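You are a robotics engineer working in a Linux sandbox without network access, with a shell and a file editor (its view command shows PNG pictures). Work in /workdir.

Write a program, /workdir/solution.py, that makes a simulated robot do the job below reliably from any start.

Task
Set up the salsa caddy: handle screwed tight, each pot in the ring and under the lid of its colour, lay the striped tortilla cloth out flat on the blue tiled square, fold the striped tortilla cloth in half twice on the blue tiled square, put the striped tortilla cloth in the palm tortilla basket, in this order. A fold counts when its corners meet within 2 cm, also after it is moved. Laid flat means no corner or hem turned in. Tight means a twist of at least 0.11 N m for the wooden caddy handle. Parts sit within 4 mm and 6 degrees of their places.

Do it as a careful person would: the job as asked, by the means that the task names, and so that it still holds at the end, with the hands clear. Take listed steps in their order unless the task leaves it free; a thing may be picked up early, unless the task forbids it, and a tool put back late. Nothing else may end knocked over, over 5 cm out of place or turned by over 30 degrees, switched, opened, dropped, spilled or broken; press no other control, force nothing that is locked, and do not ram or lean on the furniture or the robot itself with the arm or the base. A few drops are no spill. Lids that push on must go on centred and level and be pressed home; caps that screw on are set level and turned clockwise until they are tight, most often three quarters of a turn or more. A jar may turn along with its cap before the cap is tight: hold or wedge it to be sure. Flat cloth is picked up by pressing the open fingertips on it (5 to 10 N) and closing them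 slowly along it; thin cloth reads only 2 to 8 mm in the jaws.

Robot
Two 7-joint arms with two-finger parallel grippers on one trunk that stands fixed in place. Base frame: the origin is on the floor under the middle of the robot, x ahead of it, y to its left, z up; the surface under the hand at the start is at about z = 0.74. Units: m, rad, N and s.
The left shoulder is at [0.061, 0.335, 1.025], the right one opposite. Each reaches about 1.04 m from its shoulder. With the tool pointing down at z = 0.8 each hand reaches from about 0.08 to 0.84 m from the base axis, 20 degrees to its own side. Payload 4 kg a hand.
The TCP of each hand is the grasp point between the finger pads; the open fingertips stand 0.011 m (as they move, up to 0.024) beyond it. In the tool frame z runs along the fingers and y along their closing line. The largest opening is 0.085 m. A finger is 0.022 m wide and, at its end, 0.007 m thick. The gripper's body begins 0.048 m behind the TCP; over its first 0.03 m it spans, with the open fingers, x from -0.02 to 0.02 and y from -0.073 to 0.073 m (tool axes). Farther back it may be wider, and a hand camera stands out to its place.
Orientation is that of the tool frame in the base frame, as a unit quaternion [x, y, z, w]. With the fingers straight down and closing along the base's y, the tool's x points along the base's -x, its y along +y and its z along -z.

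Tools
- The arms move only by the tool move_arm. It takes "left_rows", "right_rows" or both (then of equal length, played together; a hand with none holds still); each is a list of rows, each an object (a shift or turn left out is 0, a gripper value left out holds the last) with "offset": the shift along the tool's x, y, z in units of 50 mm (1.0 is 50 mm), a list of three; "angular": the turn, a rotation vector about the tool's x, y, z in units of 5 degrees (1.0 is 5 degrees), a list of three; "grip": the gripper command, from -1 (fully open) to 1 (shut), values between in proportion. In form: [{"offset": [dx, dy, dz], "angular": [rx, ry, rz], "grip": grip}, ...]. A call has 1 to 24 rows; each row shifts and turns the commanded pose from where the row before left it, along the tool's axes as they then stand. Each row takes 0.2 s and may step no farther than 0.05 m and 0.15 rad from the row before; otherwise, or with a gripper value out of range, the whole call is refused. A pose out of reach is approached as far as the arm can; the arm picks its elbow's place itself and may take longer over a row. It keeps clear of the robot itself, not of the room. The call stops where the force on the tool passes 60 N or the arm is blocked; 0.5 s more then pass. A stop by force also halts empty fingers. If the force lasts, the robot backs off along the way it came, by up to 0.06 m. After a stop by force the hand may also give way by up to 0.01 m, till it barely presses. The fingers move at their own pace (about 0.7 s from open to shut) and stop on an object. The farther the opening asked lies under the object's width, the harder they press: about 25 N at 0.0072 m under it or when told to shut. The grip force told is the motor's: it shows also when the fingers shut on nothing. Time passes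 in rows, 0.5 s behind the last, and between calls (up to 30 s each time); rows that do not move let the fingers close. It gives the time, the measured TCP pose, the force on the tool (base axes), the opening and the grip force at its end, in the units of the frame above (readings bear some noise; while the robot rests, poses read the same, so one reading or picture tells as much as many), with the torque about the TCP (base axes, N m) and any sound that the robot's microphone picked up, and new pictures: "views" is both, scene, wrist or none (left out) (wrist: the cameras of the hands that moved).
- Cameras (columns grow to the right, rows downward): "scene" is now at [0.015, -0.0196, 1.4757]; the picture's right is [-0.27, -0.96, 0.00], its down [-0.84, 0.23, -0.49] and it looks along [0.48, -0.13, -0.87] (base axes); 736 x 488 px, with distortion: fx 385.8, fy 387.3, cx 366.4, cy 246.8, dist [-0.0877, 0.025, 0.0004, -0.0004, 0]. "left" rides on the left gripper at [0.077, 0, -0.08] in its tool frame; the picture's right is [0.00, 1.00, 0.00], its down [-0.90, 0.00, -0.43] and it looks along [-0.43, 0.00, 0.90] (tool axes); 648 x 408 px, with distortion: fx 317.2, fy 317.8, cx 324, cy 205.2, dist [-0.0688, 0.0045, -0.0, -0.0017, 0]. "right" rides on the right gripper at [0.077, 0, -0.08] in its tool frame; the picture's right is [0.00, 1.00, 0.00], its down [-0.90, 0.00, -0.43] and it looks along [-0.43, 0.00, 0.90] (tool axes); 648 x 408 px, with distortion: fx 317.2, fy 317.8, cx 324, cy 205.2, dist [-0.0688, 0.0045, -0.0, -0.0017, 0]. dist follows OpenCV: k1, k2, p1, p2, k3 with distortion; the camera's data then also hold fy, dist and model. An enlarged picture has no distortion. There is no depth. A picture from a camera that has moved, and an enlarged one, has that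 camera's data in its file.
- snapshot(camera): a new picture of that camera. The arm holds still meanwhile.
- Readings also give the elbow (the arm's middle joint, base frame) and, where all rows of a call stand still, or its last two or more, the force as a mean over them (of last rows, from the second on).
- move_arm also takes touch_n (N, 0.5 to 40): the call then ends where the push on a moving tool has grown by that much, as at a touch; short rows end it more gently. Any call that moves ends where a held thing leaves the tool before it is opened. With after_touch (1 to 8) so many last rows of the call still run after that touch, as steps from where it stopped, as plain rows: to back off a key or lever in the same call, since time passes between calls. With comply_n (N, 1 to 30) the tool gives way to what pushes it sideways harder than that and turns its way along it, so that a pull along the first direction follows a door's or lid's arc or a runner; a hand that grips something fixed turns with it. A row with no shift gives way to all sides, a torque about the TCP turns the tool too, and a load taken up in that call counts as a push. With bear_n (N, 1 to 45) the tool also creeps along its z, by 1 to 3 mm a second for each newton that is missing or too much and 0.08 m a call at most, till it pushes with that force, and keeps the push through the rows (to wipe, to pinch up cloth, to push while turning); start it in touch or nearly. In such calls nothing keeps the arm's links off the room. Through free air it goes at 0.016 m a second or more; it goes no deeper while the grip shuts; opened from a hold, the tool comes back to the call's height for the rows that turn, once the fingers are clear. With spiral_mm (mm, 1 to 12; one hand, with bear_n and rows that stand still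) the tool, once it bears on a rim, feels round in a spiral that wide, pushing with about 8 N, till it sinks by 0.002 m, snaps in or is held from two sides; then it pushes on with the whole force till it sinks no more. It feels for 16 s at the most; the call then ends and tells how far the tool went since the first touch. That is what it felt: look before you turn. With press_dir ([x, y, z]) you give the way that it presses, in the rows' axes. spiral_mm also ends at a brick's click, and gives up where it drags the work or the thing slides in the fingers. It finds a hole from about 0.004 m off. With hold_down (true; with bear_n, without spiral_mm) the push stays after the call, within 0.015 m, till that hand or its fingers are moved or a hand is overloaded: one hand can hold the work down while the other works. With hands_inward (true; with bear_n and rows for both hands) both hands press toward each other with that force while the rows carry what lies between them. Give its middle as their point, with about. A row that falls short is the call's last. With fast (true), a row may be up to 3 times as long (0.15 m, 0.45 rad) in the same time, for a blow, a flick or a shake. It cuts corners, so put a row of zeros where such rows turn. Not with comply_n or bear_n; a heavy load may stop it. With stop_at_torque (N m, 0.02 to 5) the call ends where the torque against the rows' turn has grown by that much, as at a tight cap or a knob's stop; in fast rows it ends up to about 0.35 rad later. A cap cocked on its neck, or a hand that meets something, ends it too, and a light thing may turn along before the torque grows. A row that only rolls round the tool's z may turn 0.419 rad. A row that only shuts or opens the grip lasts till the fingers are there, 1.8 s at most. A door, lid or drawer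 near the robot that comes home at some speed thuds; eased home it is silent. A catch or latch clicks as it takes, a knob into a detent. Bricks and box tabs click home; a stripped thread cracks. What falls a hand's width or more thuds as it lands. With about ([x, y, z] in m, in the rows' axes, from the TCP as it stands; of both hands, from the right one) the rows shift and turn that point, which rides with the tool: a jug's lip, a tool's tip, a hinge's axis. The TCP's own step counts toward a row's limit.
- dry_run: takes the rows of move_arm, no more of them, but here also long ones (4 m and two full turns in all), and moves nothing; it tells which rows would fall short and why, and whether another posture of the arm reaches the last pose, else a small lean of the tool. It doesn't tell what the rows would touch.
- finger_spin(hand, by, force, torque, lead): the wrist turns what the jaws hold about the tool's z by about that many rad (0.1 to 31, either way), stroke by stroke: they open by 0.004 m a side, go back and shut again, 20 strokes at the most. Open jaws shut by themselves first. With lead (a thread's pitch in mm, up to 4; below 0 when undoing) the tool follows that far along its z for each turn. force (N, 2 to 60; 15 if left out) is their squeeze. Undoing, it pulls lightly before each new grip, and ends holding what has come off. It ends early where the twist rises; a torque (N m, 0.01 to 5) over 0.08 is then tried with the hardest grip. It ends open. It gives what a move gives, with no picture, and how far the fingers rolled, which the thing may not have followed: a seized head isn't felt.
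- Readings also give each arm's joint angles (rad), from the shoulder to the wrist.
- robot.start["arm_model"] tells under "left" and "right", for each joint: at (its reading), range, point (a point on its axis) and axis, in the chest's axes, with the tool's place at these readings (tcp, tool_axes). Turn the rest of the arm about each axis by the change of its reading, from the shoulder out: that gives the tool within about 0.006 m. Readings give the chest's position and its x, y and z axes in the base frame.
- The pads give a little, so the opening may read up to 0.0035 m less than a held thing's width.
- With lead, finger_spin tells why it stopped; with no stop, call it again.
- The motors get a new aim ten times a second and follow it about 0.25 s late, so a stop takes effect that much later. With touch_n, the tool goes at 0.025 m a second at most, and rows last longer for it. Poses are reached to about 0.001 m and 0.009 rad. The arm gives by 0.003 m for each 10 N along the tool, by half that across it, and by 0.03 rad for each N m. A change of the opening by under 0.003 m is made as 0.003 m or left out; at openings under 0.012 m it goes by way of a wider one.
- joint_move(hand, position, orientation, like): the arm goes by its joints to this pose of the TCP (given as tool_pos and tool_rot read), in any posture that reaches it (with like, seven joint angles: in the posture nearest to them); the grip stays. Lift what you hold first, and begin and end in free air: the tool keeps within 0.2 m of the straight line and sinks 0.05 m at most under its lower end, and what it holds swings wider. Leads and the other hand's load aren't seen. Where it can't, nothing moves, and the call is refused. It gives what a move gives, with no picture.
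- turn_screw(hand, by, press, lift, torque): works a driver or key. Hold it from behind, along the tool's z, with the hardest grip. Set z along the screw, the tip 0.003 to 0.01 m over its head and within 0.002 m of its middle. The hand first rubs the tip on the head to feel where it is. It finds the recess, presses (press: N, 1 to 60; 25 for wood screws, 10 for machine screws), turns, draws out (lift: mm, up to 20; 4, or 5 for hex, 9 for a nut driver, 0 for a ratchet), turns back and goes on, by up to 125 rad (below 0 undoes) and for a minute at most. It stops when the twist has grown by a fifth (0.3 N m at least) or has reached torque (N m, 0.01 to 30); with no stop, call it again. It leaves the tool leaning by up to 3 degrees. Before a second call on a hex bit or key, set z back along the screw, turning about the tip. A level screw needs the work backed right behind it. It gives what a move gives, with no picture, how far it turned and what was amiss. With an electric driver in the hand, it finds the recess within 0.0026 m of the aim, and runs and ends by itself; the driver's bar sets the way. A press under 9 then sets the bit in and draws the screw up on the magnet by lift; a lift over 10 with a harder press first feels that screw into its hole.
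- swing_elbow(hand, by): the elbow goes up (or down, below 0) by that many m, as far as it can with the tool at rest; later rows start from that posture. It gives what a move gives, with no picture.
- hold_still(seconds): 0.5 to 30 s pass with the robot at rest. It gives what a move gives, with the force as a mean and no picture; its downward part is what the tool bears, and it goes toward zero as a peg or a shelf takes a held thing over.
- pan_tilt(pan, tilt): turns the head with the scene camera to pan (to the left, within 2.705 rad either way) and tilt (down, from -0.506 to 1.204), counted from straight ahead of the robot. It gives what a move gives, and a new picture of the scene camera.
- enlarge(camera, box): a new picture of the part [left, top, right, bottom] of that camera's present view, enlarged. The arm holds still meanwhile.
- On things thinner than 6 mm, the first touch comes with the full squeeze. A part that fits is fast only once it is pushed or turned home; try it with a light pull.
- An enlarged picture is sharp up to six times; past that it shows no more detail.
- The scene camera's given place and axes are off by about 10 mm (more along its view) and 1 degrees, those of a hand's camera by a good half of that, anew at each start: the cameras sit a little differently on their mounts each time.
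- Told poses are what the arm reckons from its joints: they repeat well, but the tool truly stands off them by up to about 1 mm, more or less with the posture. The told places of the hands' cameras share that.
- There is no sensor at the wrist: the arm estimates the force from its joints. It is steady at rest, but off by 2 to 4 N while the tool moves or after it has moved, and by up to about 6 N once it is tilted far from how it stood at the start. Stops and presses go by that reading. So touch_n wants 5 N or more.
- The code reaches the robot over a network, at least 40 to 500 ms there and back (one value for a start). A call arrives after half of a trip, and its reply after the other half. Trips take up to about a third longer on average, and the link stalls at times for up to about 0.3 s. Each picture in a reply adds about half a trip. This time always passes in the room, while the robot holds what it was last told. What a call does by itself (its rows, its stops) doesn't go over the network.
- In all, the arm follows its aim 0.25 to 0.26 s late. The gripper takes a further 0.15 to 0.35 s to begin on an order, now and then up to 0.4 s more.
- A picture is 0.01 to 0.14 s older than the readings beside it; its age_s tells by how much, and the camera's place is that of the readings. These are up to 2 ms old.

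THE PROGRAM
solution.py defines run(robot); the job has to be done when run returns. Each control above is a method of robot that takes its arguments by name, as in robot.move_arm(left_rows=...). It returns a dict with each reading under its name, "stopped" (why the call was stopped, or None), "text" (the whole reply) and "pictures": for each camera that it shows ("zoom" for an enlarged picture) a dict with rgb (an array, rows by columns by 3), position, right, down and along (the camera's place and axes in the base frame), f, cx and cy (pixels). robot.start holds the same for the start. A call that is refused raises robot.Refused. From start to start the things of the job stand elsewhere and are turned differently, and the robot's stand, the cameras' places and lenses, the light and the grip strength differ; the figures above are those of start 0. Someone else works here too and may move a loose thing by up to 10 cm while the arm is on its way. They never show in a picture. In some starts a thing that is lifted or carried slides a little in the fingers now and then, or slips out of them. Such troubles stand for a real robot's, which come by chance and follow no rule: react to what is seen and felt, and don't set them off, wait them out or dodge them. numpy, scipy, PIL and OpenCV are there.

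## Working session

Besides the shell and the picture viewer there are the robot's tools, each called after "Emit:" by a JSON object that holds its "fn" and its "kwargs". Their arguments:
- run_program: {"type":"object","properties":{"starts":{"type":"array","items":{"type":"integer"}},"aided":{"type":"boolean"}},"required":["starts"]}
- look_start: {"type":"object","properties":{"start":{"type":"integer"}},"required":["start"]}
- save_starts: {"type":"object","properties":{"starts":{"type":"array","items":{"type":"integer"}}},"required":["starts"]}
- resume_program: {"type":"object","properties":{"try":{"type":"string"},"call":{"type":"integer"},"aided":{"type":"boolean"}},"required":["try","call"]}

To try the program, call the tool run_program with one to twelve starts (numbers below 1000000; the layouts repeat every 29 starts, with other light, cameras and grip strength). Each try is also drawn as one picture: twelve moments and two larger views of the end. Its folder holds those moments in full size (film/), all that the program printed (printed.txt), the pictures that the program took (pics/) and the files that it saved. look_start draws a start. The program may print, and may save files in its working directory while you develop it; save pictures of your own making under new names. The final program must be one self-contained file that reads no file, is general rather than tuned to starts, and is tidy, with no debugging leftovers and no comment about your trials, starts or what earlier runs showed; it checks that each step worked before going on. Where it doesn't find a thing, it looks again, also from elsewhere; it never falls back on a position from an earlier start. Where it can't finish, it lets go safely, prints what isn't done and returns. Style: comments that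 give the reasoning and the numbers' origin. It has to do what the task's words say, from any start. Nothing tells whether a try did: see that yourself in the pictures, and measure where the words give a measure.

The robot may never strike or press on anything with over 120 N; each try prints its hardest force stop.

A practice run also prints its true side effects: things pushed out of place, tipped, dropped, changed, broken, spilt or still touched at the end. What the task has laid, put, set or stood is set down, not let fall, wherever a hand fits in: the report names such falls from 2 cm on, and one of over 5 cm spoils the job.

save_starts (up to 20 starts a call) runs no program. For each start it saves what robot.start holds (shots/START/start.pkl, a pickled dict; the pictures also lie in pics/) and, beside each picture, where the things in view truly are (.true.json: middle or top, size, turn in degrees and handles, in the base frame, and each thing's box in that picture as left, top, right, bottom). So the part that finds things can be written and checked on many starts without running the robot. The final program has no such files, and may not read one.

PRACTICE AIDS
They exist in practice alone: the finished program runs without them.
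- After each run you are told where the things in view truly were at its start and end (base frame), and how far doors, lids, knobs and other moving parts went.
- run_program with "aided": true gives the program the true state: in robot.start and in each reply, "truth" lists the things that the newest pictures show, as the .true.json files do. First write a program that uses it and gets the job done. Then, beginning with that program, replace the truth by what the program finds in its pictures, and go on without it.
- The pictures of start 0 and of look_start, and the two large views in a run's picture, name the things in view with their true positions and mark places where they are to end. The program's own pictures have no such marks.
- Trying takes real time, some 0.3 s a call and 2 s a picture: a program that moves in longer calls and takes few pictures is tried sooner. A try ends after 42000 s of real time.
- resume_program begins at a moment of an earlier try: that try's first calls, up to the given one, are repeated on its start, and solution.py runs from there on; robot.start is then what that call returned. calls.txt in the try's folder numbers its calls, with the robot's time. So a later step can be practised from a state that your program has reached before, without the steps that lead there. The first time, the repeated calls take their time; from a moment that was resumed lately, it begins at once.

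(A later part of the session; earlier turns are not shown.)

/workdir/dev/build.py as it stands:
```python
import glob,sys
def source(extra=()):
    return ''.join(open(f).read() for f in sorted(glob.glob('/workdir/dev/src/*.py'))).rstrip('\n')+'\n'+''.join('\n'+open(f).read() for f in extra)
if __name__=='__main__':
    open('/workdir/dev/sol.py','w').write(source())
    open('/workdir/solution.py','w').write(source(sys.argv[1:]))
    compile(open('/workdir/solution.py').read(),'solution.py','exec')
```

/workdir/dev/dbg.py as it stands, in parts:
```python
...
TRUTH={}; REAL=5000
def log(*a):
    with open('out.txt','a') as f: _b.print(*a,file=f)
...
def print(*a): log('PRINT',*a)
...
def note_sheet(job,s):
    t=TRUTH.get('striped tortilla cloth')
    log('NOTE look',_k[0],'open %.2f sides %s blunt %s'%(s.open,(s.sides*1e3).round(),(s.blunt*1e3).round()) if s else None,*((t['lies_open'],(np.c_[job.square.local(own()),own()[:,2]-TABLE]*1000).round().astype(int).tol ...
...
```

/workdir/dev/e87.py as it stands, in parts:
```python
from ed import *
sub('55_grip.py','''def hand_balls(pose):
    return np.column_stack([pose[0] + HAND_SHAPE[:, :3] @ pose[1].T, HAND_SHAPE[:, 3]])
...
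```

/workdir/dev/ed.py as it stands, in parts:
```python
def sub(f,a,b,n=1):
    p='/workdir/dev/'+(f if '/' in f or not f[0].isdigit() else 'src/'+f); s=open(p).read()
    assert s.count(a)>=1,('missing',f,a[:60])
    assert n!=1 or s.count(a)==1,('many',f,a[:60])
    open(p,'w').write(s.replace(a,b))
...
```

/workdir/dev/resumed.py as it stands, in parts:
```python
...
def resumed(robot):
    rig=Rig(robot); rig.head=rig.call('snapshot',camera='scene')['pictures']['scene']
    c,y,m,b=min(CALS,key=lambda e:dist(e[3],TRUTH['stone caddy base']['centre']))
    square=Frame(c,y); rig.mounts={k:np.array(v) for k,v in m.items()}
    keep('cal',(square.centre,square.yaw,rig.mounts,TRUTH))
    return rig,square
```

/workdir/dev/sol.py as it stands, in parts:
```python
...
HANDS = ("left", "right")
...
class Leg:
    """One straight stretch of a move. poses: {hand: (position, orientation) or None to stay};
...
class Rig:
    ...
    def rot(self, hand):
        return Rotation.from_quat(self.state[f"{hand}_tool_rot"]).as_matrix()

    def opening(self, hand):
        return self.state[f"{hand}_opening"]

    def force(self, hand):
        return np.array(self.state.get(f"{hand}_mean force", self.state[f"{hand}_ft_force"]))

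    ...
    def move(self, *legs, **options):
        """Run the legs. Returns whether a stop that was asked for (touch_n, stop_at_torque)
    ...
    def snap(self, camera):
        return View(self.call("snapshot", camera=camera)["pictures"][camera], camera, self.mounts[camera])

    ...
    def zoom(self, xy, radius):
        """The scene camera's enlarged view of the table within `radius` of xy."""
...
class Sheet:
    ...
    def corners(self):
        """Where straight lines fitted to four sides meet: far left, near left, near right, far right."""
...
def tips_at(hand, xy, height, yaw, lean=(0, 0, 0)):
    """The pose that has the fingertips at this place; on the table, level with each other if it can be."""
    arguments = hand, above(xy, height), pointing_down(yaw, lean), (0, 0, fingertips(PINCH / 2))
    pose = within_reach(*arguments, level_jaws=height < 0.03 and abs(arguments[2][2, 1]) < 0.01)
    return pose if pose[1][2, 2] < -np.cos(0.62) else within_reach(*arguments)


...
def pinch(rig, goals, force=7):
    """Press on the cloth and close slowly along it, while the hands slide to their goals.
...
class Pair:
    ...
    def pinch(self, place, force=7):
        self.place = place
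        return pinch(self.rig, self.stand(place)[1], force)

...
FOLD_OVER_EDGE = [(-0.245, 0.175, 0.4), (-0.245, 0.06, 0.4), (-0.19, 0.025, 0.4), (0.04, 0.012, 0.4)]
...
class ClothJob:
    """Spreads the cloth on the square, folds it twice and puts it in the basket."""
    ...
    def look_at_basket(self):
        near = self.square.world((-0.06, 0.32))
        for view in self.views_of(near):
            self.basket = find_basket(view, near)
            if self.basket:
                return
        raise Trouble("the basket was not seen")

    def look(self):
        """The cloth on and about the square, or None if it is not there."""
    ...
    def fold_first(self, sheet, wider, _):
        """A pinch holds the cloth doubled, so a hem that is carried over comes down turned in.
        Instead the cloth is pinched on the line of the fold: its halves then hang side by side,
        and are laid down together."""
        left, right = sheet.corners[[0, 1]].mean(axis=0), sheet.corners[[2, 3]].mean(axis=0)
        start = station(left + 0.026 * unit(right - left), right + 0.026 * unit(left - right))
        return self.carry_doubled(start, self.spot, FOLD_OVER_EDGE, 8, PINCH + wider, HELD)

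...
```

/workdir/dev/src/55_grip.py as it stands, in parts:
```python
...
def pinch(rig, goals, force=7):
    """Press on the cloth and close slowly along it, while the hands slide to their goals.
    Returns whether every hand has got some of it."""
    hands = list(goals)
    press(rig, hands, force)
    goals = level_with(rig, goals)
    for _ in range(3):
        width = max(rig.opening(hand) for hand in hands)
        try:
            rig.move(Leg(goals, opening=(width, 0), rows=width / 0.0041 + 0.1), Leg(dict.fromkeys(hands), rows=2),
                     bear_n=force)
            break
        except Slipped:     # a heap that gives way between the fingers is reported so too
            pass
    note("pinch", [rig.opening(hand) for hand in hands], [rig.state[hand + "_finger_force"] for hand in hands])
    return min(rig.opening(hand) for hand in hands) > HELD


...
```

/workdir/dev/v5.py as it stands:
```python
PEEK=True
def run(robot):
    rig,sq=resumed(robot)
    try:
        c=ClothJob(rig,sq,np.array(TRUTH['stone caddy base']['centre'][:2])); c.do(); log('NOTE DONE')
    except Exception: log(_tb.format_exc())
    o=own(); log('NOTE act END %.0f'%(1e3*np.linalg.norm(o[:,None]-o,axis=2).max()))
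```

```bash
cd /workdir/dev && grep -a "NOTE pinch" ../runs/0[5-8]*/out.txt | python3 -c "
import sys,re
n=0
for l in sys.stdin:
    a=[eval(x) for x in re.findall(r'\[.*?\]',l)]; n+=1
    if len(a)>1 and min(a[1])<30: print(l.strip()[8:])
print(n)"
```

```text
060_start76/out.txt:NOTE pinch 0.005 [0.0047] [0.5]
061_start76/out.txt:NOTE pinch 0.004 [0.0045] [0.1]
061_start76/out.txt:NOTE pinch 0.0033 [0.002] [9.7]
063_start76/out.txt:NOTE pinch [0.0025] [2.6]
065_start76/out.txt:NOTE pinch [0.002, 0.002] [12.4, 10.9]
065_start76/out.txt:NOTE pinch [0.012, 0.012] [14.9, 14.7]
065_start76/out.txt:NOTE pinch [0.0025, 0.0032] [7.7, 8.0]
065_start76/out.txt:NOTE pinch [0.002, 0.0035] [23.6, 15.1]
065_start76/out.txt:NOTE pinch [0.0025, 0.002] [24.1, 24.4]
065_start76/out.txt:NOTE pinch [0.002, 0.0115] [15.9, 14.8]
065_start76/out.txt:NOTE pinch [0.002, 0.002] [10.4, 23.5]
065_start76/out.txt:NOTE pinch [0.0025, 0.002] [12.0, 24.1]
065_start76/out.txt:NOTE pinch [0.002, 0.002] [23.8, 23.9]
065_start76/out.txt:NOTE pinch [0.002, 0.002] [6.9, 15.0]
065_start76/out.txt:NOTE pinch [0.0027, 0.0025] [3.8, 5.5]
065_start76/out.txt:NOTE pinch [0.0, 0.0112] [21.8, 14.5]
065_start76/out.txt:NOTE pinch [0.0032, 0.008] [24.0, 22.9]
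065_start76/out.txt:NOTE pinch [0.002, 0.002] [18.5, 24.2]
065_start76/out.txt:NOTE pinch [0.008, 0.002] [23.6, 24.2]
066_start100/out.txt:NOTE pinch [0.008] [16.4]
066_start100/out.txt:NOTE pinch [0.0021, 0.0021] [45.0, 12.2]
066_start100/out.txt:NOTE pinch [0.0027, 0.0036] [45.4, 11.5]
066_start100/out.txt:NOTE pinch [0.0048, 0.0023] [10.1, 45.1]
066_start106/out.txt:NOTE pinch [0.0036] [22.0]
066_start106/out.txt:NOTE pinch [0.002] [21.8]
066_start106/out.txt:NOTE pinch [0.002] [12.4]
066_start106/out.txt:NOTE pinch [0.006, 0.0028] [20.5, 15.0]
066_start106/out.txt:NOTE pinch [0.0024, 0.0028] [34.8, 10.9]
066_start106/out.txt:NOTE pinch [0.0032] [9.6]
066_start106/out.txt:NOTE pinch [0.0068, 0.0016] [22.9, 35.1]
066_start106/out.txt:NOTE pinch [0.0032, 0.0032] [15.3, 34.8]
066_start106/out.txt:NOTE pinch [0.0048, 0.0024] [3.9, 7.0]
066_start106/out.txt:NOTE pinch [0.0, 0.008] [28.0, 25.1]
066_start106/out.txt:NOTE pinch [0.0028, 0.0032] [34.1, 6.1]
066_start106/out.txt:NOTE pinch [0.0016] [18.3]
066_start106/out.txt:NOTE pinch [0.002, 0.0028] [17.3, 15.6]
066_start106/out.txt:NOTE pinch [0.0028, 0.002] [28.2, 34.4]
066_start108/out.txt:NOTE pinch [0.0068] [27.1]
066_start108/out.txt:NOTE pinch [0.0032, 0.002] [38.8, 16.3]
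066_start108/out.txt:NOTE pinch [0.002, 0.002] [38.7, 18.7]
066_start110/out.txt:NOTE pinch [0.0027] [6.1]
066_start110/out.txt:NOTE pinch [0.0023] [24.4]
066_start110/out.txt:NOTE pinch [0.0043, 0.0082] [11.1, 22.0]
066_start110/out.txt:NOTE pinch [0.0031, 0.002] [36.6, 19.4]
066_start110/out.txt:NOTE pinch [0.002, 0.002] [25.0, 28.2]
066_start110/out.txt:NOTE pinch [0.002, 0.0023] [26.7, 28.5]
066_start110/out.txt:NOTE pinch [0.002, 0.0035] [26.5, 14.6]
066_start110/out.txt:NOTE pinch [0.002, 0.0035] [26.2, 8.2]
066_start110/out.txt:NOTE pinch [0.002, 0.002] [29.6, 17.3]
066_start87/out.txt:NOTE pinch [0.0032] [5.7]
066_start87/out.txt:NOTE pinch [0.0056, 0.0016] [5.4, 40.7]
066_start87/out.txt:NOTE pinch [0.0023, 0.0] [5.9, 33.3]
066_start87/out.txt:NOTE pinch [0.0036] [12.2]
066_start87/out.txt:NOTE pinch [0.0023] [5.5]
066_start87/out.txt:NOTE pinch [0.0023] [15.3]
066_start87/out.txt:NOTE pinch [0.0052, 0.0029] [8.2, 10.2]
066_start87/out.txt:NOTE pinch [0.004, 0.002] [41.8, 11.6]
066_start87/out.txt:NOTE pinch [0.002, 0.002] [10.8, 41.7]
066_start87/out.txt:NOTE pinch [0.0023, 0.002] [15.0, 19.4]
066_start87/out.txt:NOTE pinch [0.002, 0.0056] [11.1, 7.8]
066_start87/out.txt:NOTE pinch [0.002, 0.006] [42.2, 13.4]
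066_start88/out.txt:NOTE pinch [0.0032] [13.4]
066_start88/out.txt:NOTE pinch [0.002] [27.4]
066_start88/out.txt:NOTE pinch [0.002] [13.6]
066_start88/out.txt:NOTE pinch [0.0032] [13.7]
066_start88/out.txt:NOTE pinch [0.0003] [1.5]
066_start88/out.txt:NOTE pinch [0.0027] [11.0]
066_start88/out.txt:NOTE pinch [0.0024, 0.0036] [15.9, 10.9]
066_start88/out.txt:NOTE pinch [0.0027, 0.0044] [12.6, 30.6]
066_start88/out.txt:NOTE pinch [0.0024, 0.008] [21.3, 26.5]
066_start88/out.txt:NOTE pinch [0.0077, 0.0071] [24.4, 17.9]
066_start88/out.txt:NOTE pinch [0.0024, 0.002] [10.3, 31.0]
066_start88/out.txt:NOTE pinch [0.0032, 0.0015] [9.8, 30.4]
066_start88/out.txt:NOTE pinch [0.002, 0.0027] [11.8, 12.7]
066_start88/out.txt:NOTE pinch [0.0048, 0.0024] [9.0, 10.4]
066_start90/out.txt:NOTE pinch [0.0029, 0.0025] [4.3, 4.8]
066_start90/out.txt:NOTE pinch [0.0029, 0.0022] [5.9, 41.6]
066_start90/out.txt:NOTE pinch [0.0025, 0.0022] [11.6, 7.9]
066_start90/out.txt:NOTE pinch [0.0022, 0.0022] [15.6, 16.3]
066_start90/out.txt:NOTE pinch [0.0032, 0.0032] [16.3, 14.4]
066_start90/out.txt:NOTE pinch [0.0036, 0.0025] [28.3, 41.4]
066_start91/out.txt:NOTE pinch [0.0029] [5.1]
066_start91/out.txt:NOTE pinch [0.0019, 0.0032] [12.4, 6.3]
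066_start91/out.txt:NOTE pinch [0.0019, 0.0024] [17.3, 7.4]
066_start91/out.txt:NOTE pinch [0.0019, 0.0024] [22.1, 7.4]
066_start91/out.txt:NOTE pinch [0.0019, 0.0019] [13.5, 23.7]
066_start91/out.txt:NOTE pinch [0.0029, 0.0029] [7.3, 24.0]
066_start91/out.txt:NOTE pinch [0.006, 0.0036] [6.5, 18.5]
066_start91/out.txt:NOTE pinch [0.0024, 0.0036] [4.4, 23.2]
066_start91/out.txt:NOTE pinch [0.0019, 0.0112] [23.4, 15.5]
066_start91/out.txt:NOTE pinch [0.0019, 0.0024] [10.6, 7.1]
066_start91/out.txt:NOTE pinch [0.0019, 0.0032] [10.6, 14.7]
066_start91/out.txt:NOTE pinch [0.0024, 0.0029] [15.3, 9.7]
066_start91/out.txt:NOTE pinch [0.0019, 0.0019] [18.0, 17.6]
066_start91/out.txt:NOTE pinch [0.0019, 0.0019] [16.6, 19.2]
066_start91/out.txt:NOTE pinch [0.0029, 0.0032] [7.2, 23.9]
066_start91/out.txt:NOTE pinch [0.0036, 0.0043] [2.9, 6.4]
066_start93/out.txt:NOTE pinch [0.0068] [12.8]
066_start93/out.txt:NOTE pinch [0.0, 0.002] [24.8, 31.1]
066_start93/out.txt:NOTE pinch [0.0024, 0.002] [7.4, 11.0]
066_start93/out.txt:NOTE pinch [0.002, 0.002] [30.6, 9.3]
066_start93/out.txt:NOTE pinch [0.006, 0.004] [10.5, 11.6]
066_start93/out.txt:NOTE pinch [0.002, 0.0044] [5.0, 3.4]
066_start93/out.txt:NOTE pinch [0.002, 0.002] [9.3, 10.4]
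066_start93/out.txt:NOTE pinch [0.002, 0.0024] [12.8, 8.3]
066_start93/out.txt:NOTE pinch [0.002, 0.002] [16.7, 13.5]
066_start93/out.txt:NOTE pinch [0.0028, 0.0032] [7.7, 9.9]
066_start97/out.txt:NOTE pinch [0.0048] [4.6]
066_start97/out.txt:NOTE pinch [0.002, 0.002] [23.2, 13.5]
066_start97/out.txt:NOTE pinch [0.002, 0.002] [21.4, 19.2]
066_start97/out.txt:NOTE pinch [0.0028, 0.0036] [43.9, 14.7]
066_start98/out.txt:NOTE pinch [0.0036] [7.7]
066_start98/out.txt:NOTE pinch [0.0032, 0.0027] [15.0, 43.8]
066_start98/out.txt:NOTE pinch [0.002, 0.0009] [27.6, 21.5]
066_start98/out.txt:NOTE pinch [0.0027, 0.0012] [7.5, 43.9]
066_start98/out.txt:NOTE pinch [0.002, 0.002] [10.6, 23.1]
066_start99/out.txt:NOTE pinch [0.0091] [20.6]
066_start99/out.txt:NOTE pinch [0.003, 0.0061] [6.3, 7.2]
066_start99/out.txt:NOTE pinch [0.0023, 0.0023] [9.6, 5.9]
066_start99/out.txt:NOTE pinch [0.0019, 0.0019] [21.2, 20.6]
066_start99/out.txt:NOTE pinch [0.0034, 0.0027] [20.8, 20.5]
066_start99/out.txt:NOTE pinch [0.0046, 0.003] [20.9, 20.8]
069_start98/out.txt:NOTE pinch [0.002, 0.002] [12.2, 17.0]
072_start116/out.txt:NOTE pinch [0.0029] [8.8]
072_start116/out.txt:NOTE pinch [0.0029, 0.0019] [8.6, 42.7]
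072_start116/out.txt:NOTE pinch [0.0019, 0.0019] [9.5, 11.4]
072_start116/out.txt:NOTE pinch [0.0019, 0.0019] [24.3, 43.3]
072_start117/out.txt:NOTE pinch [0.003] [27.1]
072_start117/out.txt:NOTE pinch [0.0023] [7.4]
072_start117/out.txt:NOTE pinch [0.0, 0.0023] [21.8, 3.9]
072_start117/out.txt:NOTE pinch [0.0023] [16.8]
072_start117/out.txt:NOTE pinch [0.0015, 0.0019] [26.9, 27.4]
072_start117/out.txt:NOTE pinch [0.0023, 0.0019] [12.2, 17.2]
072_start117/out.txt:NOTE pinch [0.0019, 0.003] [26.8, 10.7]
072_start117/out.txt:NOTE pinch [0.0019, 0.0019] [26.4, 26.8]
072_start117/out.txt:NOTE pinch [0.0019, 0.0019] [18.3, 14.1]
072_start118/out.txt:NOTE pinch [0.0] [17.2]
072_start118/out.txt:NOTE pinch [0.008] [12.0]
072_start118/out.txt:NOTE pinch [0.0028] [22.0]
072_start118/out.txt:NOTE pinch [0.0021] [21.7]
072_start118/out.txt:NOTE pinch [0.0032, 0.0069] [2.7, 17.2]
072_start118/out.txt:NOTE pinch [0.0023, 0.0048] [4.1, 5.1]
072_start118/out.txt:NOTE pinch [0.0021, 0.0021] [9.8, 22.3]
072_start118/out.txt:NOTE pinch [0.0021, 0.0021] [7.3, 5.8]
072_start118/out.txt:NOTE pinch [0.0021, 0.0023] [21.2, 1.9]
072_start118/out.txt:NOTE pinch [0.0023, 0.0023] [4.9, 3.1]
072_start118/out.txt:NOTE pinch [0.0016, 0.0048] [1.1, 3.5]
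072_start118/out.txt:NOTE pinch [0.0023] [22.6]
072_start118/out.txt:NOTE pinch [0.0053] [3.3]
072_start119/out.txt:NOTE pinch [0.0088] [15.3]
072_start119/out.txt:NOTE pinch [0.0019, 0.0035] [34.1, 8.2]
072_start119/out.txt:NOTE pinch [0.0016, 0.0077] [33.8, 15.4]
072_start119/out.txt:NOTE pinch [0.0003] [1.4]
072_start119/out.txt:NOTE pinch [0.0019] [20.5]
072_start119/out.txt:NOTE pinch [0.0077] [13.1]
072_start119/out.txt:NOTE pinch [0.0024] [14.5]
072_start119/out.txt:NOTE pinch [0.0035] [4.8]
072_start120/out.txt:NOTE pinch [0.0031] [3.5]
072_start120/out.txt:NOTE pinch [0.0047, 0.0097] [2.6, 19.8]
072_start120/out.txt:NOTE pinch [0.0109, 0.0023] [18.3, 4.0]
072_start120/out.txt:NOTE pinch [0.0039, 0.002] [19.5, 4.8]
072_start120/out.txt:NOTE pinch [0.0027, 0.0031] [2.6, 2.4]
072_start120/out.txt:NOTE pinch [0.0023, 0.0023] [4.0, 4.0]
072_start120/out.txt:NOTE pinch [0.002, 0.002] [19.6, 7.7]
072_start120/out.txt:NOTE pinch [0.002, 0.002] [9.3, 20.1]
072_start121/out.txt:NOTE pinch [0.0038] [13.9]
072_start121/out.txt:NOTE pinch [0.0019] [28.2]
072_start121/out.txt:NOTE pinch [0.0019, 0.0026] [21.1, 21.0]
072_start121/out.txt:NOTE pinch [0.0019, 0.0029] [30.8, 15.6]
072_start121/out.txt:NOTE pinch [0.0019, 0.0019] [18.3, 29.1]
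072_start121/out.txt:NOTE pinch [0.0016] [17.6]
072_start121/out.txt:NOTE pinch [0.0019] [15.8]
072_start121/out.txt:NOTE pinch [0.0019] [25.6]
072_start122/out.txt:NOTE pinch [0.004] [5.7]
072_start122/out.txt:NOTE pinch [0.0032, 0.0024] [4.4, 6.9]
072_start122/out.txt:NOTE pinch [0.002, 0.002] [20.5, 20.9]
072_start122/out.txt:NOTE pinch [0.002, 0.002] [21.0, 20.6]
072_start122/out.txt:NOTE pinch [0.002, 0.002] [20.9, 20.9]
072_start122/out.txt:NOTE pinch [0.0024, 0.0024] [3.6, 3.4]
072_start123/out.txt:NOTE pinch [0.002, 0.002] [32.1, 18.1]
072_start123/out.txt:NOTE pinch [0.0028, 0.0088] [39.9, 22.9]
072_start124/out.txt:NOTE pinch [0.0027] [23.5]
072_start124/out.txt:NOTE pinch [0.0027, 0.0103] [23.5, 24.2]
072_start124/out.txt:NOTE pinch [0.0023, 0.0019] [12.1, 23.4]
072_start124/out.txt:NOTE pinch [0.0019, 0.0019] [24.0, 24.1]
072_start124/out.txt:NOTE pinch [0.0049, 0.0019] [3.8, 16.7]
072_start124/out.txt:NOTE pinch [0.0042, 0.003] [6.4, 10.3]
072_start125/out.txt:NOTE pinch [0.0083] [23.6]
072_start125/out.txt:NOTE pinch [0.0075, 0.0021] [16.5, 18.6]
072_start125/out.txt:NOTE pinch [0.0047, 0.0021] [4.5, 4.8]
072_start125/out.txt:NOTE pinch [0.0021, 0.0021] [14.3, 21.2]
072_start125/out.txt:NOTE pinch [0.0021, 0.0021] [30.0, 29.7]
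072_start125/out.txt:NOTE pinch [0.0031, 0.0029] [4.2, 30.3]
072_start126/out.txt:NOTE pinch [0.0061] [24.1]
072_start126/out.txt:NOTE pinch [0.002, 0.002] [17.7, 19.5]
072_start127/out.txt:NOTE pinch [0.0079] [25.0]
072_start127/out.txt:NOTE pinch [0.006, 0.0024] [30.3, 6.5]
072_start127/out.txt:NOTE pinch [0.0019, 0.0036] [41.3, 15.1]
072_start127/out.txt:NOTE pinch [0.0019, 0.0079] [25.4, 20.7]
072_start127/out.txt:NOTE pinch [0.0019, 0.0019] [9.1, 25.2]
072_start127/out.txt:NOTE pinch [0.0019, 0.0019] [30.1, 5.1]
072_start127/out.txt:NOTE pinch [0.0019, 0.0019] [20.5, 13.8]
072_start127/out.txt:NOTE pinch [0.0019, 0.0] [16.8, 33.2]
073_start130/out.txt:NOTE pinch [0.0027] [12.1]
073_start130/out.txt:NOTE pinch [0.0017, 0.002] [25.4, 22.8]
073_start130/out.txt:NOTE pinch [0.002, 0.002] [8.7, 13.7]
073_start130/out.txt:NOTE pinch [0.0, 0.0] [35.2, 29.8]
073_start130/out.txt:NOTE pinch [0.0, 0.0] [29.2, 31.3]
073_start132/out.txt:NOTE pinch [0.004] [16.6]
073_start132/out.txt:NOTE pinch [0.0021, 0.0021] [10.5, 6.9]
073_start132/out.txt:NOTE pinch [0.0023, 0.0021] [15.3, 22.7]
073_start132/out.txt:NOTE pinch [0.0021, 0.0021] [9.0, 10.4]
073_start132/out.txt:NOTE pinch [0.0032, 0.0027] [23.0, 22.8]
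073_start133/out.txt:NOTE pinch [0.0044] [8.8]
073_start133/out.txt:NOTE pinch [0.0021, 0.0021] [33.5, 9.7]
073_start133/out.txt:NOTE pinch [0.0039, 0.0021] [12.1, 15.5]
073_start133/out.txt:NOTE pinch [0.0031, 0.0023] [10.6, 4.4]
073_start133/out.txt:NOTE pinch [0.0021, 0.0021] [16.4, 20.6]
073_start133/out.txt:NOTE pinch [0.0021, 0.0023] [22.9, 16.4]
073_start133/out.txt:NOTE pinch [0.0016, 0.0023] [33.5, 7.2]
073_start140/out.txt:NOTE pinch [0.0036] [12.4]
073_start140/out.txt:NOTE pinch [0.0023, 0.0075] [23.1, 22.9]
073_start140/out.txt:NOTE pinch [0.002, 0.0023] [14.8, 13.1]
073_start140/out.txt:NOTE pinch [0.0023, 0.002] [8.9, 9.5]
073_start140/out.txt:NOTE pinch [0.0029, 0.0032] [33.9, 10.1]
073_start140/out.txt:NOTE pinch [0.0, 0.0] [27.0, 25.8]
073_start140/out.txt:NOTE pinch [0.0, 0.0] [26.4, 23.0]
073_start140/out.txt:NOTE pinch [0.0, 0.0] [23.1, 25.6]
073_start159/out.txt:NOTE pinch [0.0047, 0.0025] [8.4, 42.1]
073_start159/out.txt:NOTE pinch [0.0047, 0.0029] [6.8, 12.7]
073_start159/out.txt:NOTE pinch [0.0032, 0.0022] [12.9, 41.8]
073_start159/out.txt:NOTE pinch [0.0022, 0.0025] [19.8, 20.6]
073_start159/out.txt:NOTE pinch [0.0032, 0.0029] [15.1, 12.3]
073_start159/out.txt:NOTE pinch [0.0022, 0.0036] [41.6, 12.8]
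073_start159/out.txt:NOTE pinch [0.0022] [16.1]
073_start161/out.txt:NOTE pinch [0.0045] [26.9]
073_start161/out.txt:NOTE pinch [0.0021, 0.0021] [22.4, 23.0]
073_start162/out.txt:NOTE pinch [0.0036] [13.1]
073_start162/out.txt:NOTE pinch [0.0024, 0.002] [22.0, 20.3]
073_start162/out.txt:NOTE pinch [0.002, 0.0016] [15.3, 14.6]
073_start162/out.txt:NOTE pinch [0.002] [7.7]
073_start162/out.txt:NOTE pinch [0.0064, 0.0028] [37.3, 10.5]
073_start162/out.txt:NOTE pinch [0.0024, 0.0028] [10.7, 12.0]
073_start162/out.txt:NOTE pinch [0.0024] [13.0]
073_start162/out.txt:NOTE pinch [0.0036] [13.5]
073_start169/out.txt:NOTE pinch [0.0036] [7.6]
073_start169/out.txt:NOTE pinch [0.004, 0.0023] [9.6, 37.1]
073_start169/out.txt:NOTE pinch [0.0027, 0.0032] [4.0, 7.7]
073_start169/out.txt:NOTE pinch [0.004, 0.0092] [8.2, 36.2]
076_start132/out.txt:NOTE pinch [0.0023, 0.0061] [23.5, 14.4]
076_start132/out.txt:NOTE pinch [0.0, 0.0] [17.0, 19.2]
077_start130/out.txt:NOTE pinch [0.0037, 0.0024] [28.6, 44.8]
078_start132/out.txt:NOTE pinch [0.0032, 0.0032] [9.0, 22.9]
078_start132/out.txt:NOTE pinch [0.0036, 0.0036] [19.8, 14.4]
079_start174/out.txt:NOTE pinch [0.0025] [7.5]
079_start174/out.txt:NOTE pinch [0.0048, 0.0059] [5.6, 13.9]
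079_start174/out.txt:NOTE pinch [0.0039, 0.002] [8.5, 30.9]
079_start174/out.txt:NOTE pinch [0.002, 0.0104] [30.9, 22.8]
079_start174/out.txt:NOTE pinch [0.0028, 0.0017] [6.9, 31.2]
079_start174/out.txt:NOTE pinch [0.0025, 0.0028] [4.6, 4.8]
079_start174/out.txt:NOTE pinch [0.0036, 0.0059] [9.8, 5.0]
079_start174/out.txt:NOTE pinch [0.0028, 0.0059] [31.3, 5.6]
079_start174/out.txt:NOTE pinch [0.0045, 0.0048] [9.1, 5.8]
079_start174/out.txt:NOTE pinch [0.0025, 0.002] [9.6, 17.3]
079_start175/out.txt:NOTE pinch [0.0032] [25.9]
079_start175/out.txt:NOTE pinch [0.0029, 0.0044] [5.3, 26.1]
079_start175/out.txt:NOTE pinch [0.0023, 0.0036] [4.2, 8.0]
079_start175/out.txt:NOTE pinch [0.0023, 0.002] [9.2, 8.9]
079_start175/out.txt:NOTE pinch [0.002, 0.002] [25.6, 25.7]
079_start175/out.txt:NOTE pinch [0.0023, 0.0023] [10.6, 4.4]
079_start175/out.txt:NOTE pinch [0.0044, 0.0023] [26.0, 26.0]
079_start175/out.txt:NOTE pinch [0.0052, 0.0036] [5.2, 6.8]
079_start175/out.txt:NOTE pinch [0.0029, 0.0044] [26.3, 7.5]
079_start175/out.txt:NOTE pinch [0.0048, 0.004] [5.7, 25.8]
079_start175/out.txt:NOTE pinch [0.0108, 0.004] [23.3, 10.4]
079_start175/out.txt:NOTE pinch [0.002, 0.0023] [26.3, 5.6]
079_start176/out.txt:NOTE pinch [0.0065] [14.9]
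079_start176/out.txt:NOTE pinch [0.0031, 0.0028] [10.9, 27.0]
079_start176/out.txt:NOTE pinch [0.0025, 0.0019] [20.5, 26.9]
079_start176/out.txt:NOTE pinch [0.0019, 0.0015] [26.9, 26.9]
079_start176/out.txt:NOTE pinch [0.0019, 0.0019] [27.1, 27.2]
079_start176/out.txt:NOTE pinch [0.0028, 0.0019] [26.8, 18.4]
079_start176/out.txt:NOTE pinch [0.0019, 0.0015] [27.2, 26.9]
079_start176/out.txt:NOTE pinch [0.0019, 0.0025] [26.5, 26.8]
079_start176/out.txt:NOTE pinch [0.0019, 0.0028] [26.9, 3.7]
079_start176/out.txt:NOTE pinch [0.0019, 0.0019] [5.7, 10.4]
079_start178/out.txt:NOTE pinch [0.0032, 0.0008] [29.8, 23.1]
079_start178/out.txt:NOTE pinch [0.0021, 0.0021] [22.4, 42.3]
079_start178/out.txt:NOTE pinch [0.0029, 0.004] [18.6, 6.2]
079_start178/out.txt:NOTE pinch [0.0021, 0.0029] [20.6, 8.6]
079_start178/out.txt:NOTE pinch [0.0047, 0.0032] [7.9, 8.5]
079_start178/out.txt:NOTE pinch [0.0029, 0.0021] [7.9, 43.0]
079_start178/out.txt:NOTE pinch [0.0021, 0.0021] [20.5, 42.9]
079_start179/out.txt:NOTE pinch [0.0041] [27.9]
079_start179/out.txt:NOTE pinch [0.0035, 0.002] [6.1, 6.8]
079_start179/out.txt:NOTE pinch [0.0023, 0.002] [12.4, 15.0]
079_start179/out.txt:NOTE pinch [0.002, 0.002] [12.8, 9.9]
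079_start179/out.txt:NOTE pinch [0.0023, 0.002] [7.7, 7.7]
079_start179/out.txt:NOTE pinch [0.0032, 0.0032] [13.2, 27.9]
079_start179/out.txt:NOTE pinch [0.0032, 0.0035] [10.6, 10.6]
079_start179/out.txt:NOTE pinch [0.002, 0.0035] [10.7, 3.4]
079_start179/out.txt:NOTE pinch [0.0023, 0.0032] [16.8, 24.1]
079_start179/out.txt:NOTE pinch [0.002, 0.002] [15.1, 27.8]
079_start179/out.txt:NOTE pinch [0.002, 0.0023] [27.6, 10.5]
079_start179/out.txt:NOTE pinch [0.0061, 0.0023] [16.5, 8.4]
079_start179/out.txt:NOTE pinch [0.002, 0.002] [11.7, 13.7]
079_start180/out.txt:NOTE pinch [0.004] [5.6]
079_start180/out.txt:NOTE pinch [0.0023, 0.0097] [4.7, 21.9]
079_start180/out.txt:NOTE pinch [0.0021, 0.0021] [23.0, 22.6]
079_start180/out.txt:NOTE pinch [0.0036, 0.0023] [8.5, 4.7]
079_start180/out.txt:NOTE pinch [0.0076, 0.0044] [20.8, 4.9]
079_start180/out.txt:NOTE pinch [0.0101, 0.0076] [14.0, 11.9]
079_start180/out.txt:NOTE pinch [0.0044, 0.004] [5.8, 6.4]
079_start180/out.txt:NOTE pinch [0.008, 0.0027] [17.1, 22.8]
079_start180/out.txt:NOTE pinch [0.0023, 0.0021] [7.9, 7.9]
079_start180/out.txt:NOTE pinch [0.0088, 0.0023] [21.1, 23.1]
079_start180/out.txt:NOTE pinch [0.0021, 0.0023] [7.5, 6.0]
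079_start180/out.txt:NOTE pinch [0.0092, 0.0044] [23.1, 4.5]
079_start180/out.txt:NOTE pinch [0.0023, 0.0063] [9.5, 5.7]
079_start180/out.txt:NOTE pinch [0.0027, 0.0021] [7.3, 22.7]
079_start180/out.txt:NOTE pinch [0.0021, 0.008] [6.9, 20.4]
079_start181/out.txt:NOTE pinch [0.0036, 0.002] [37.9, 10.2]
079_start181/out.txt:NOTE pinch [0.002, 0.002] [23.7, 24.1]
079_start181/out.txt:NOTE pinch [0.002, 0.002] [7.5, 22.0]
079_start181/out.txt:NOTE pinch [0.0027, 0.0096] [37.7, 26.1]
079_start181/out.txt:NOTE pinch [0.0027, 0.0016] [22.6, 37.3]
079_start181/out.txt:NOTE pinch [0.0016, 0.002] [37.8, 27.9]
079_start181/out.txt:NOTE pinch [0.0016, 0.002] [13.0, 33.1]
079_start181/out.txt:NOTE pinch [0.0024, 0.0032] [23.9, 12.3]
079_start181/out.txt:NOTE pinch [0.0024, 0.0024] [17.0, 37.9]
079_start182/out.txt:NOTE pinch [0.0028] [7.9]
079_start182/out.txt:NOTE pinch [0.0028, 0.0019] [39.5, 25.3]
079_start182/out.txt:NOTE pinch [0.0019, 0.0019] [21.3, 27.9]
079_start182/out.txt:NOTE pinch [0.0015, 0.0019] [31.4, 10.7]
079_start182/out.txt:NOTE pinch [0.0019, 0.0019] [26.9, 23.4]
079_start183/out.txt:NOTE pinch [0.002] [27.1]
079_start183/out.txt:NOTE pinch [0.002, 0.002] [16.3, 15.2]
079_start183/out.txt:NOTE pinch [0.0016, 0.0032] [39.8, 6.7]
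079_start183/out.txt:NOTE pinch [0.0016, 0.0024] [39.6, 12.7]
079_start183/out.txt:NOTE pinch [0.0027, 0.0] [9.1, 32.0]
079_start183/out.txt:NOTE pinch [0.0027, 0.002] [39.2, 12.6]
079_start183/out.txt:NOTE pinch [0.0024, 0.002] [13.2, 9.0]
079_start183/out.txt:NOTE pinch [0.002, 0.002] [24.6, 39.6]
079_start183/out.txt:NOTE pinch [0.002, 0.002] [39.6, 20.7]
079_start184/out.txt:NOTE pinch [0.0039] [8.4]
079_start184/out.txt:NOTE pinch [0.0, 0.0037] [7.2, 15.6]
079_start184/out.txt:NOTE pinch [0.0, 0.0032] [21.1, 25.8]
079_start184/out.txt:NOTE pinch [0.0032, 0.0028] [7.2, 25.9]
079_start184/out.txt:NOTE pinch [0.0016, 0.0021] [26.2, 25.8]
079_start184/out.txt:NOTE pinch [0.0021, 0.0021] [14.7, 14.5]
079_start184/out.txt:NOTE pinch [0.0044, 0.0021] [2.9, 25.8]
079_start184/out.txt:NOTE pinch [0.0032, 0.0044] [11.3, 18.8]
079_start184/out.txt:NOTE pinch [0.0039, 0.0071] [17.5, 16.7]
079_start184/out.txt:NOTE pinch [0.0021, 0.0028] [26.0, 8.6]
079_start184/out.txt:NOTE pinch [0.0076, 0.0028] [22.7, 12.3]
079_start184/out.txt:NOTE pinch [0.0069, 0.0021] [9.0, 17.6]
079_start184/out.txt:NOTE pinch [0.0021, 0.0021] [13.6, 15.4]
079_start184/out.txt:NOTE pinch [0.0021, 0.0021] [26.0, 13.2]
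079_start184/out.txt:NOTE pinch [0.0048, 0.0028] [26.1, 26.0]
079_start185/out.txt:NOTE pinch [0.0029, 0.0023] [39.9, 18.5]
079_start185/out.txt:NOTE pinch [0.0016, 0.0039] [20.6, 7.5]
079_start185/out.txt:NOTE pinch [0.0021, 0.0021] [16.0, 23.8]
079_start185/out.txt:NOTE pinch [0.0021, 0.0068] [39.6, 23.2]
079_start185/out.txt:NOTE pinch [0.0023, 0.0021] [18.6, 18.3]
083_start185/out.txt:NOTE pinch [0.0021, 0.0021] [13.8, 24.9]
085_start130/out.txt:NOTE pinch [0.0024, 0.0024] [15.3, 28.4]
085_start130/out.txt:NOTE pinch [0.002, 0.0024] [24.7, 44.7]
086_start130/out.txt:NOTE pinch [0.002, 0.0024] [22.6, 28.8]
086_start130/out.txt:NOTE pinch [0.0027, 0.0024] [27.4, 14.3]
087_start130/out.txt:NOTE pinch [0.0041, 0.0041] [8.9, 8.8]
492
```

```bash
cd /workdir/dev && python3 - <<'E'
from ed import *
sub('55_grip.py','''            rig.move(Leg(goals, opening=(width, 0), rows=width / 0.0041 + 0.1), Leg(dict.fromkeys(hands), rows=2),
                     bear_n=force)
''','''            rig.move(Leg(goals, opening=(width, 0), rows=width / 0.0041 + 0.1),
                     Leg(dict.fromkeys(hands), rows=5), bear_n=force)       # the squeeze lags by up to a second
''')
E
python3 build.py dbg.py resumed.py v5.py
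```

```text
(no output)
```

Emit:
{"fn": "resume_program", "kwargs": {"try": "073_start130", "call": 96, "aided": true}}

```text
start 130: the program ran to its end; ended at 299 s after 38 calls; force stops 0; side effects: none; picture: runs/088_start130/film.png
truly, at the start (base frame, m): stone caddy base middle [0.559, -0.22, 0.756], turned -84.0 degrees; red salsa pot middle [0.363, -0.186, 0.769], turned 141.0 degrees; red pot lid middle [0.283, -0.288, 0.763], turned -88.0 degrees; green salsa pot middle [0.275, -0.47, 0.769], turned 65.0 degrees; green pot lid middle [0.285, -0.366, 0.763], turned -88.0 degrees; white cream pot middle [0.365, -0.363, 0.769], turned -88.0 degrees; white pot lid middle [0.28, -0.21, 0.763], turned -88.0 degrees; wooden caddy handle middle [0.357, -0.442, 0.81], turned -88.0 degrees; striped tortilla cloth middle [0.605, 0.383, 0.756], its own corners [[0.729, 0.35, 0.766], [0.675, 0.429, 0.743], [0.564, 0.349, 0.747], [0.629, 0.351, 0.747]], 24% lying open; blue tiled square top [0.415, 0.03, 0.74], turned 90.0 degrees; tortilla basket top [0.34, 0.361, 0.745], turned -88.0 degrees; palm tortilla basket middle [0.34, 0.361, 0.76], turned -88.0 degrees; caddy leaflet middle [0.821, -0.075, 0.873], turned -90.0 degrees; purple prep board middle [0.324, -0.322, 0.744], turned -88.0 degrees
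truly, at the end (base frame, m): stone caddy base middle [0.559, -0.22, 0.756], turned -84.0 degrees; red salsa pot middle [0.363, -0.186, 0.769], turned 141.0 degrees; red pot lid middle [0.283, -0.288, 0.763], turned -88.0 degrees; green salsa pot middle [0.275, -0.47, 0.769], turned 65.0 degrees; green pot lid middle [0.285, -0.366, 0.763], turned -88.0 degrees; white cream pot middle [0.365, -0.363, 0.769], turned -88.0 degrees; white pot lid middle [0.28, -0.21, 0.763], turned -88.0 degrees; wooden caddy handle middle [0.357, -0.442, 0.81], turned -88.0 degrees; striped tortilla cloth middle [0.395, 0.044, 0.742], its own corners [[0.326, 0.191, 0.741], [0.334, -0.104, 0.741], [0.326, -0.096, 0.747], [0.326, 0.184, 0.742]], 50% lying open; blue tiled square top [0.415, 0.03, 0.74], turned 90.0 degrees; tortilla basket top [0.34, 0.361, 0.745], turned -88.0 degrees; palm tortilla basket middle [0.34, 0.361, 0.76], turned -88.0 degrees; purple prep board middle [0.324, -0.322, 0.744], turned -88.0 degrees
```

```bash
cd /workdir/dev && grep -av "^  #" ../runs/088_start130/out.txt | grep -av "basket\|board" | cut -c1-170
```

```text
NOTE look 1 open 0.98 sides [290. 291. 288. 290.] blunt [1. 3. 5. 5.] 0.98 [[143, 164, 1], [143, -127, 1], [-144, -138, 6], [-149, 159, 1]]
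NOTE pair [0.4111 0.0444 0.0032 0.2385 0.004  0.    ] (0, 0) 0.015
NOTE pinch [0.0017, 0.0017] [44.4, 44.7]
NOTE lifted [0.0017, 0.0017]
PEEK [[-247, 163, 37], [-259, -127, 40], [-271, -138, 45], [-250, 153, 40]]
NOTE act F1
NOTE look 2 open 0.51 sides [146. 298. 148. 290.] blunt [2. 6. 5. 3.] 0.51 [[-93, 164, 1], [-90, -131, 1], [-89, -138, 5], [-92, 154, 2]]
NOTE pair [0.4045 0.0436 1.566  0.0953 0.004  0.    ] (3.141592653589793, 0) 0.0115
NOTE pinch [0.0017, 0.0017] [44.6, 44.6]
NOTE act F2x
NOTE look 3 open 0.49 sides [148. 294. 149. 280.] blunt [1. 5. 9. 1.] 0.5 [[-89, 161, 1], [-81, -134, 1], [-89, -126, 7], [-89, 154, 2]]
Traceback (most recent call last):
  File "solution.py", line 1873, in run
    c=ClothJob(rig,sq,np.array(TRUTH['stone caddy base']['centre'][:2])); c.do(); log('NOTE DONE')
                                                                          ~~~~^^
  File "solution.py", line 1736, in do
    raise Trouble(f"the cloth does not lie true after {folds} folds")
<run_path>.Trouble: the cloth does not lie true after 1 folds

NOTE act END 295
```

```bash
cd /workdir/dev && cat > v6.py <<'E'
def run(robot):
    rig,sq=resumed(robot)
    try:
        c=ClothJob(rig,sq,np.array(TRUTH['stone caddy base']['centre'][:2]))
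        s=c.look(); c.look_at_basket()
        FOLD_OVER_EDGE[-1]=(0.1,0.012,0.4)
        c.fold_first(s,0,0); s=c.look(); note_sheet(c,s)
        near=s.corners[[1,2]].mean(axis=0)
        for ys,lean,F,o in (((.11,-.06),0,16,.04),((.06,-.11),.42,16,.04),((.095,-.075),.42,30,.04),((.075,-.095),.42,16,.06),((.11,-.06),0,8,.04),((.06,-.11),.26,16,.04),((.095,-.075),0,16,.04)):
            at=lambda z:{h:tips_at(h,near+(0.036,y),z,np.pi,(0,-lean,0)) for h,y in zip(HANDS,ys)}
            try:
                rig.move(Leg(at(.04),opening=o),Leg(at(.005),.06))
                pinch(rig,at(0),F); log('ST',ys,lean,F,o,[rig.opening(h) for h in HANDS],[round(float(rig.rot(h)[0,2]),2) for h in HANDS],[rig.force(h)[2] for h in HANDS])
                rig.snap('left')
                rig.move(Leg(dict.fromkeys(HANDS),opening=(.004,o+.012),rows=8),Leg(dict.fromkeys(HANDS),rows=2),bear_n=F)
                rig.move(Leg(at(.04),.06))
            except Trouble as e:
                log('T',e); rig.move(Leg(at(.04),.06))
        note_sheet(c,c.look())
    except Exception: log(_tb.format_exc())
E
python3 build.py dbg.py resumed.py v6.py
```

```text
(no output)
```

Emit:
{"fn": "resume_program", "kwargs": {"try": "073_start130", "call": 96, "aided": true}}

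```text
start 130: the program ran to its end; ended at 222 s after 6 calls; force stops 0; side effects: none; picture: runs/089_start130/film.png
truly, at the start (base frame, m): stone caddy base middle [0.559, -0.22, 0.756], turned -84.0 degrees; red salsa pot middle [0.363, -0.186, 0.769], turned 141.0 degrees; red pot lid middle [0.283, -0.288, 0.763], turned -88.0 degrees; green salsa pot middle [0.275, -0.47, 0.769], turned 65.0 degrees; green pot lid middle [0.285, -0.366, 0.763], turned -88.0 degrees; white cream pot middle [0.365, -0.363, 0.769], turned -88.0 degrees; white pot lid middle [0.28, -0.21, 0.763], turned -88.0 degrees; wooden caddy handle middle [0.357, -0.442, 0.81], turned -88.0 degrees; striped tortilla cloth middle [0.605, 0.383, 0.756], its own corners [[0.729, 0.35, 0.766], [0.675, 0.429, 0.743], [0.564, 0.349, 0.747], [0.629, 0.351, 0.747]], 24% lying open; blue tiled square top [0.415, 0.03, 0.74], turned 90.0 degrees; tortilla basket top [0.34, 0.361, 0.745], turned -88.0 degrees; palm tortilla basket middle [0.34, 0.361, 0.76], turned -88.0 degrees; caddy leaflet middle [0.821, -0.075, 0.873], turned -90.0 degrees; purple prep board middle [0.324, -0.322, 0.744], turned -88.0 degrees
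truly, at the end (base frame, m): stone caddy base middle [0.559, -0.22, 0.756], turned -84.0 degrees; red salsa pot middle [0.363, -0.186, 0.769], turned 141.0 degrees; red pot lid middle [0.283, -0.288, 0.763], turned -88.0 degrees; green salsa pot middle [0.275, -0.47, 0.769], turned 65.0 degrees; green pot lid middle [0.285, -0.366, 0.763], turned -88.0 degrees; white cream pot middle [0.365, -0.363, 0.769], turned -88.0 degrees; white pot lid middle [0.28, -0.21, 0.763], turned -88.0 degrees; wooden caddy handle middle [0.357, -0.442, 0.81], turned -88.0 degrees; striped tortilla cloth middle [0.412, 0.044, 0.741], its own corners [[0.558, 0.195, 0.741], [0.558, -0.096, 0.741], [0.271, -0.108, 0.746], [0.266, 0.189, 0.741]], 98% lying open; blue tiled square top [0.415, 0.03, 0.74], turned 90.0 degrees; tortilla basket top [0.34, 0.361, 0.745], turned -88.0 degrees; palm tortilla basket middle [0.34, 0.361, 0.76], turned -88.0 degrees; purple prep board middle [0.324, -0.322, 0.744], turned -88.0 degrees
```

```bash
cd /workdir/dev && grep -av "^  #" ../runs/089_start130/out.txt | grep -av "basket\|board\|NOTE pinch" | cut -c1-170; python3 - <<'E'
import cv2,numpy as np,glob
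f=sorted(glob.glob('/workdir/runs/089_start130/pics/*left.png'))+sorted(glob.glob('/workdir/runs/089_start130/pics/*zoom.png'))[-1:]
a=[cv2.resize(cv2.imread(x),(486,306)) for x in f]
while len(a)%3: a.append(a[0]*0)
cv2.imwrite('/workdir/view/a.png',np.vstack([np.hstack(a[i:i+3]) for i in range(0,len(a),3)]))
E
```

```text
NOTE pair [0.4111 0.0444 0.0032 0.2385 0.004  0.    ] (0, 0) -0.0259
Traceback (most recent call last):
  File "solution.py", line 1875, in run
    c.fold_first(s,0,0); s=c.look(); note_sheet(c,s)
    ~~~~~~~~~~~~^^^^^^^
  File "solution.py", line 1707, in fold_first
    return self.carry_doubled(start, self.spot, FOLD_OVER_EDGE, 8, PINCH + wider, HELD)
           ~~~~~~~~~~~~~~~~~~^^^^^^^^^^^^^^^^^^^^^^^^^^^^^^^^^^^^^^^^^^^^^^^^^^^^^^^^^^
  File "solution.py", line 1689, in carry_doubled
    pair.come_down(opening)
    ~~~~~~~~~~~~~~^^^^^^^^^
  File "solution.py", line 1379, in come_down
    raise Trouble("there is no room for the hands at the cloth")
<run_path>.Trouble: there is no room for the hands at the cloth
```

View /workdir/view/a.png

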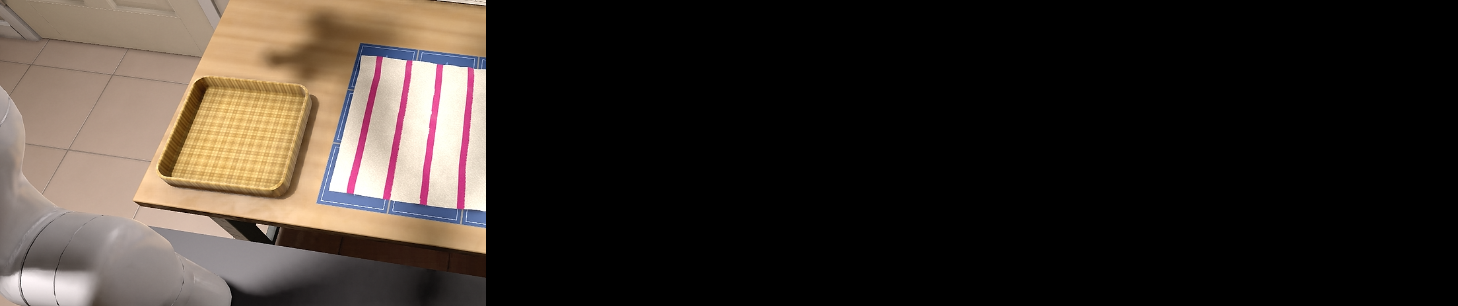

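```bash
cd /workdir/dev && sed -i 's/FOLD_OVER_EDGE\[-1\]=(0.1,0.012,0.4)/FOLD_OVER_EDGE[-1]=(0.1,0.012,0.1)/' v6.py && python3 build.py dbg.py resumed.py v6.py
```

```text
(no output)
```

Emit:
{"fn": "resume_program", "kwargs": {"try": "073_start130", "call": 96, "aided": true}}

```text
start 130: the program ran to its end; ended at 497 s after 77 calls; force stops 1, the hardest at 60 N; side effects: none; picture: runs/090_start130/film.png
truly, at the start (base frame, m): stone caddy base middle [0.559, -0.22, 0.756], turned -84.0 degrees; red salsa pot middle [0.363, -0.186, 0.769], turned 141.0 degrees; red pot lid middle [0.283, -0.288, 0.763], turned -88.0 degrees; green salsa pot middle [0.275, -0.47, 0.769], turned 65.0 degrees; green pot lid middle [0.285, -0.366, 0.763], turned -88.0 degrees; white cream pot middle [0.365, -0.363, 0.769], turned -88.0 degrees; white pot lid middle [0.28, -0.21, 0.763], turned -88.0 degrees; wooden caddy handle middle [0.357, -0.442, 0.81], turned -88.0 degrees; striped tortilla cloth middle [0.605, 0.383, 0.756], its own corners [[0.729, 0.35, 0.766], [0.675, 0.429, 0.743], [0.564, 0.349, 0.747], [0.629, 0.351, 0.747]], 24% lying open; blue tiled square top [0.415, 0.03, 0.74], turned 90.0 degrees; tortilla basket top [0.34, 0.361, 0.745], turned -88.0 degrees; palm tortilla basket middle [0.34, 0.361, 0.76], turned -88.0 degrees; caddy leaflet middle [0.821, -0.075, 0.873], turned -90.0 degrees; purple prep board middle [0.324, -0.322, 0.744], turned -88.0 degrees
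truly, at the end (base frame, m): stone caddy base middle [0.559, -0.22, 0.756], turned -84.0 degrees; red salsa pot middle [0.363, -0.186, 0.769], turned 141.0 degrees; red pot lid middle [0.283, -0.288, 0.763], turned -88.0 degrees; green salsa pot middle [0.275, -0.47, 0.769], turned 65.0 degrees; green pot lid middle [0.285, -0.366, 0.763], turned -88.0 degrees; white cream pot middle [0.365, -0.363, 0.769], turned -88.0 degrees; white pot lid middle [0.28, -0.21, 0.763], turned -88.0 degrees; wooden caddy handle middle [0.357, -0.442, 0.81], turned -88.0 degrees; striped tortilla cloth middle [0.447, 0.054, 0.743], its own corners [[0.371, 0.187, 0.741], [0.422, -0.082, 0.742], [0.368, -0.076, 0.752], [0.377, 0.201, 0.742]], 48% lying open; blue tiled square top [0.415, 0.03, 0.74], turned 90.0 degrees; tortilla basket top [0.34, 0.361, 0.745], turned -88.0 degrees; palm tortilla basket middle [0.34, 0.361, 0.76], turned -88.0 degrees; purple prep board middle [0.324, -0.322, 0.744], turned -88.0 degrees
```

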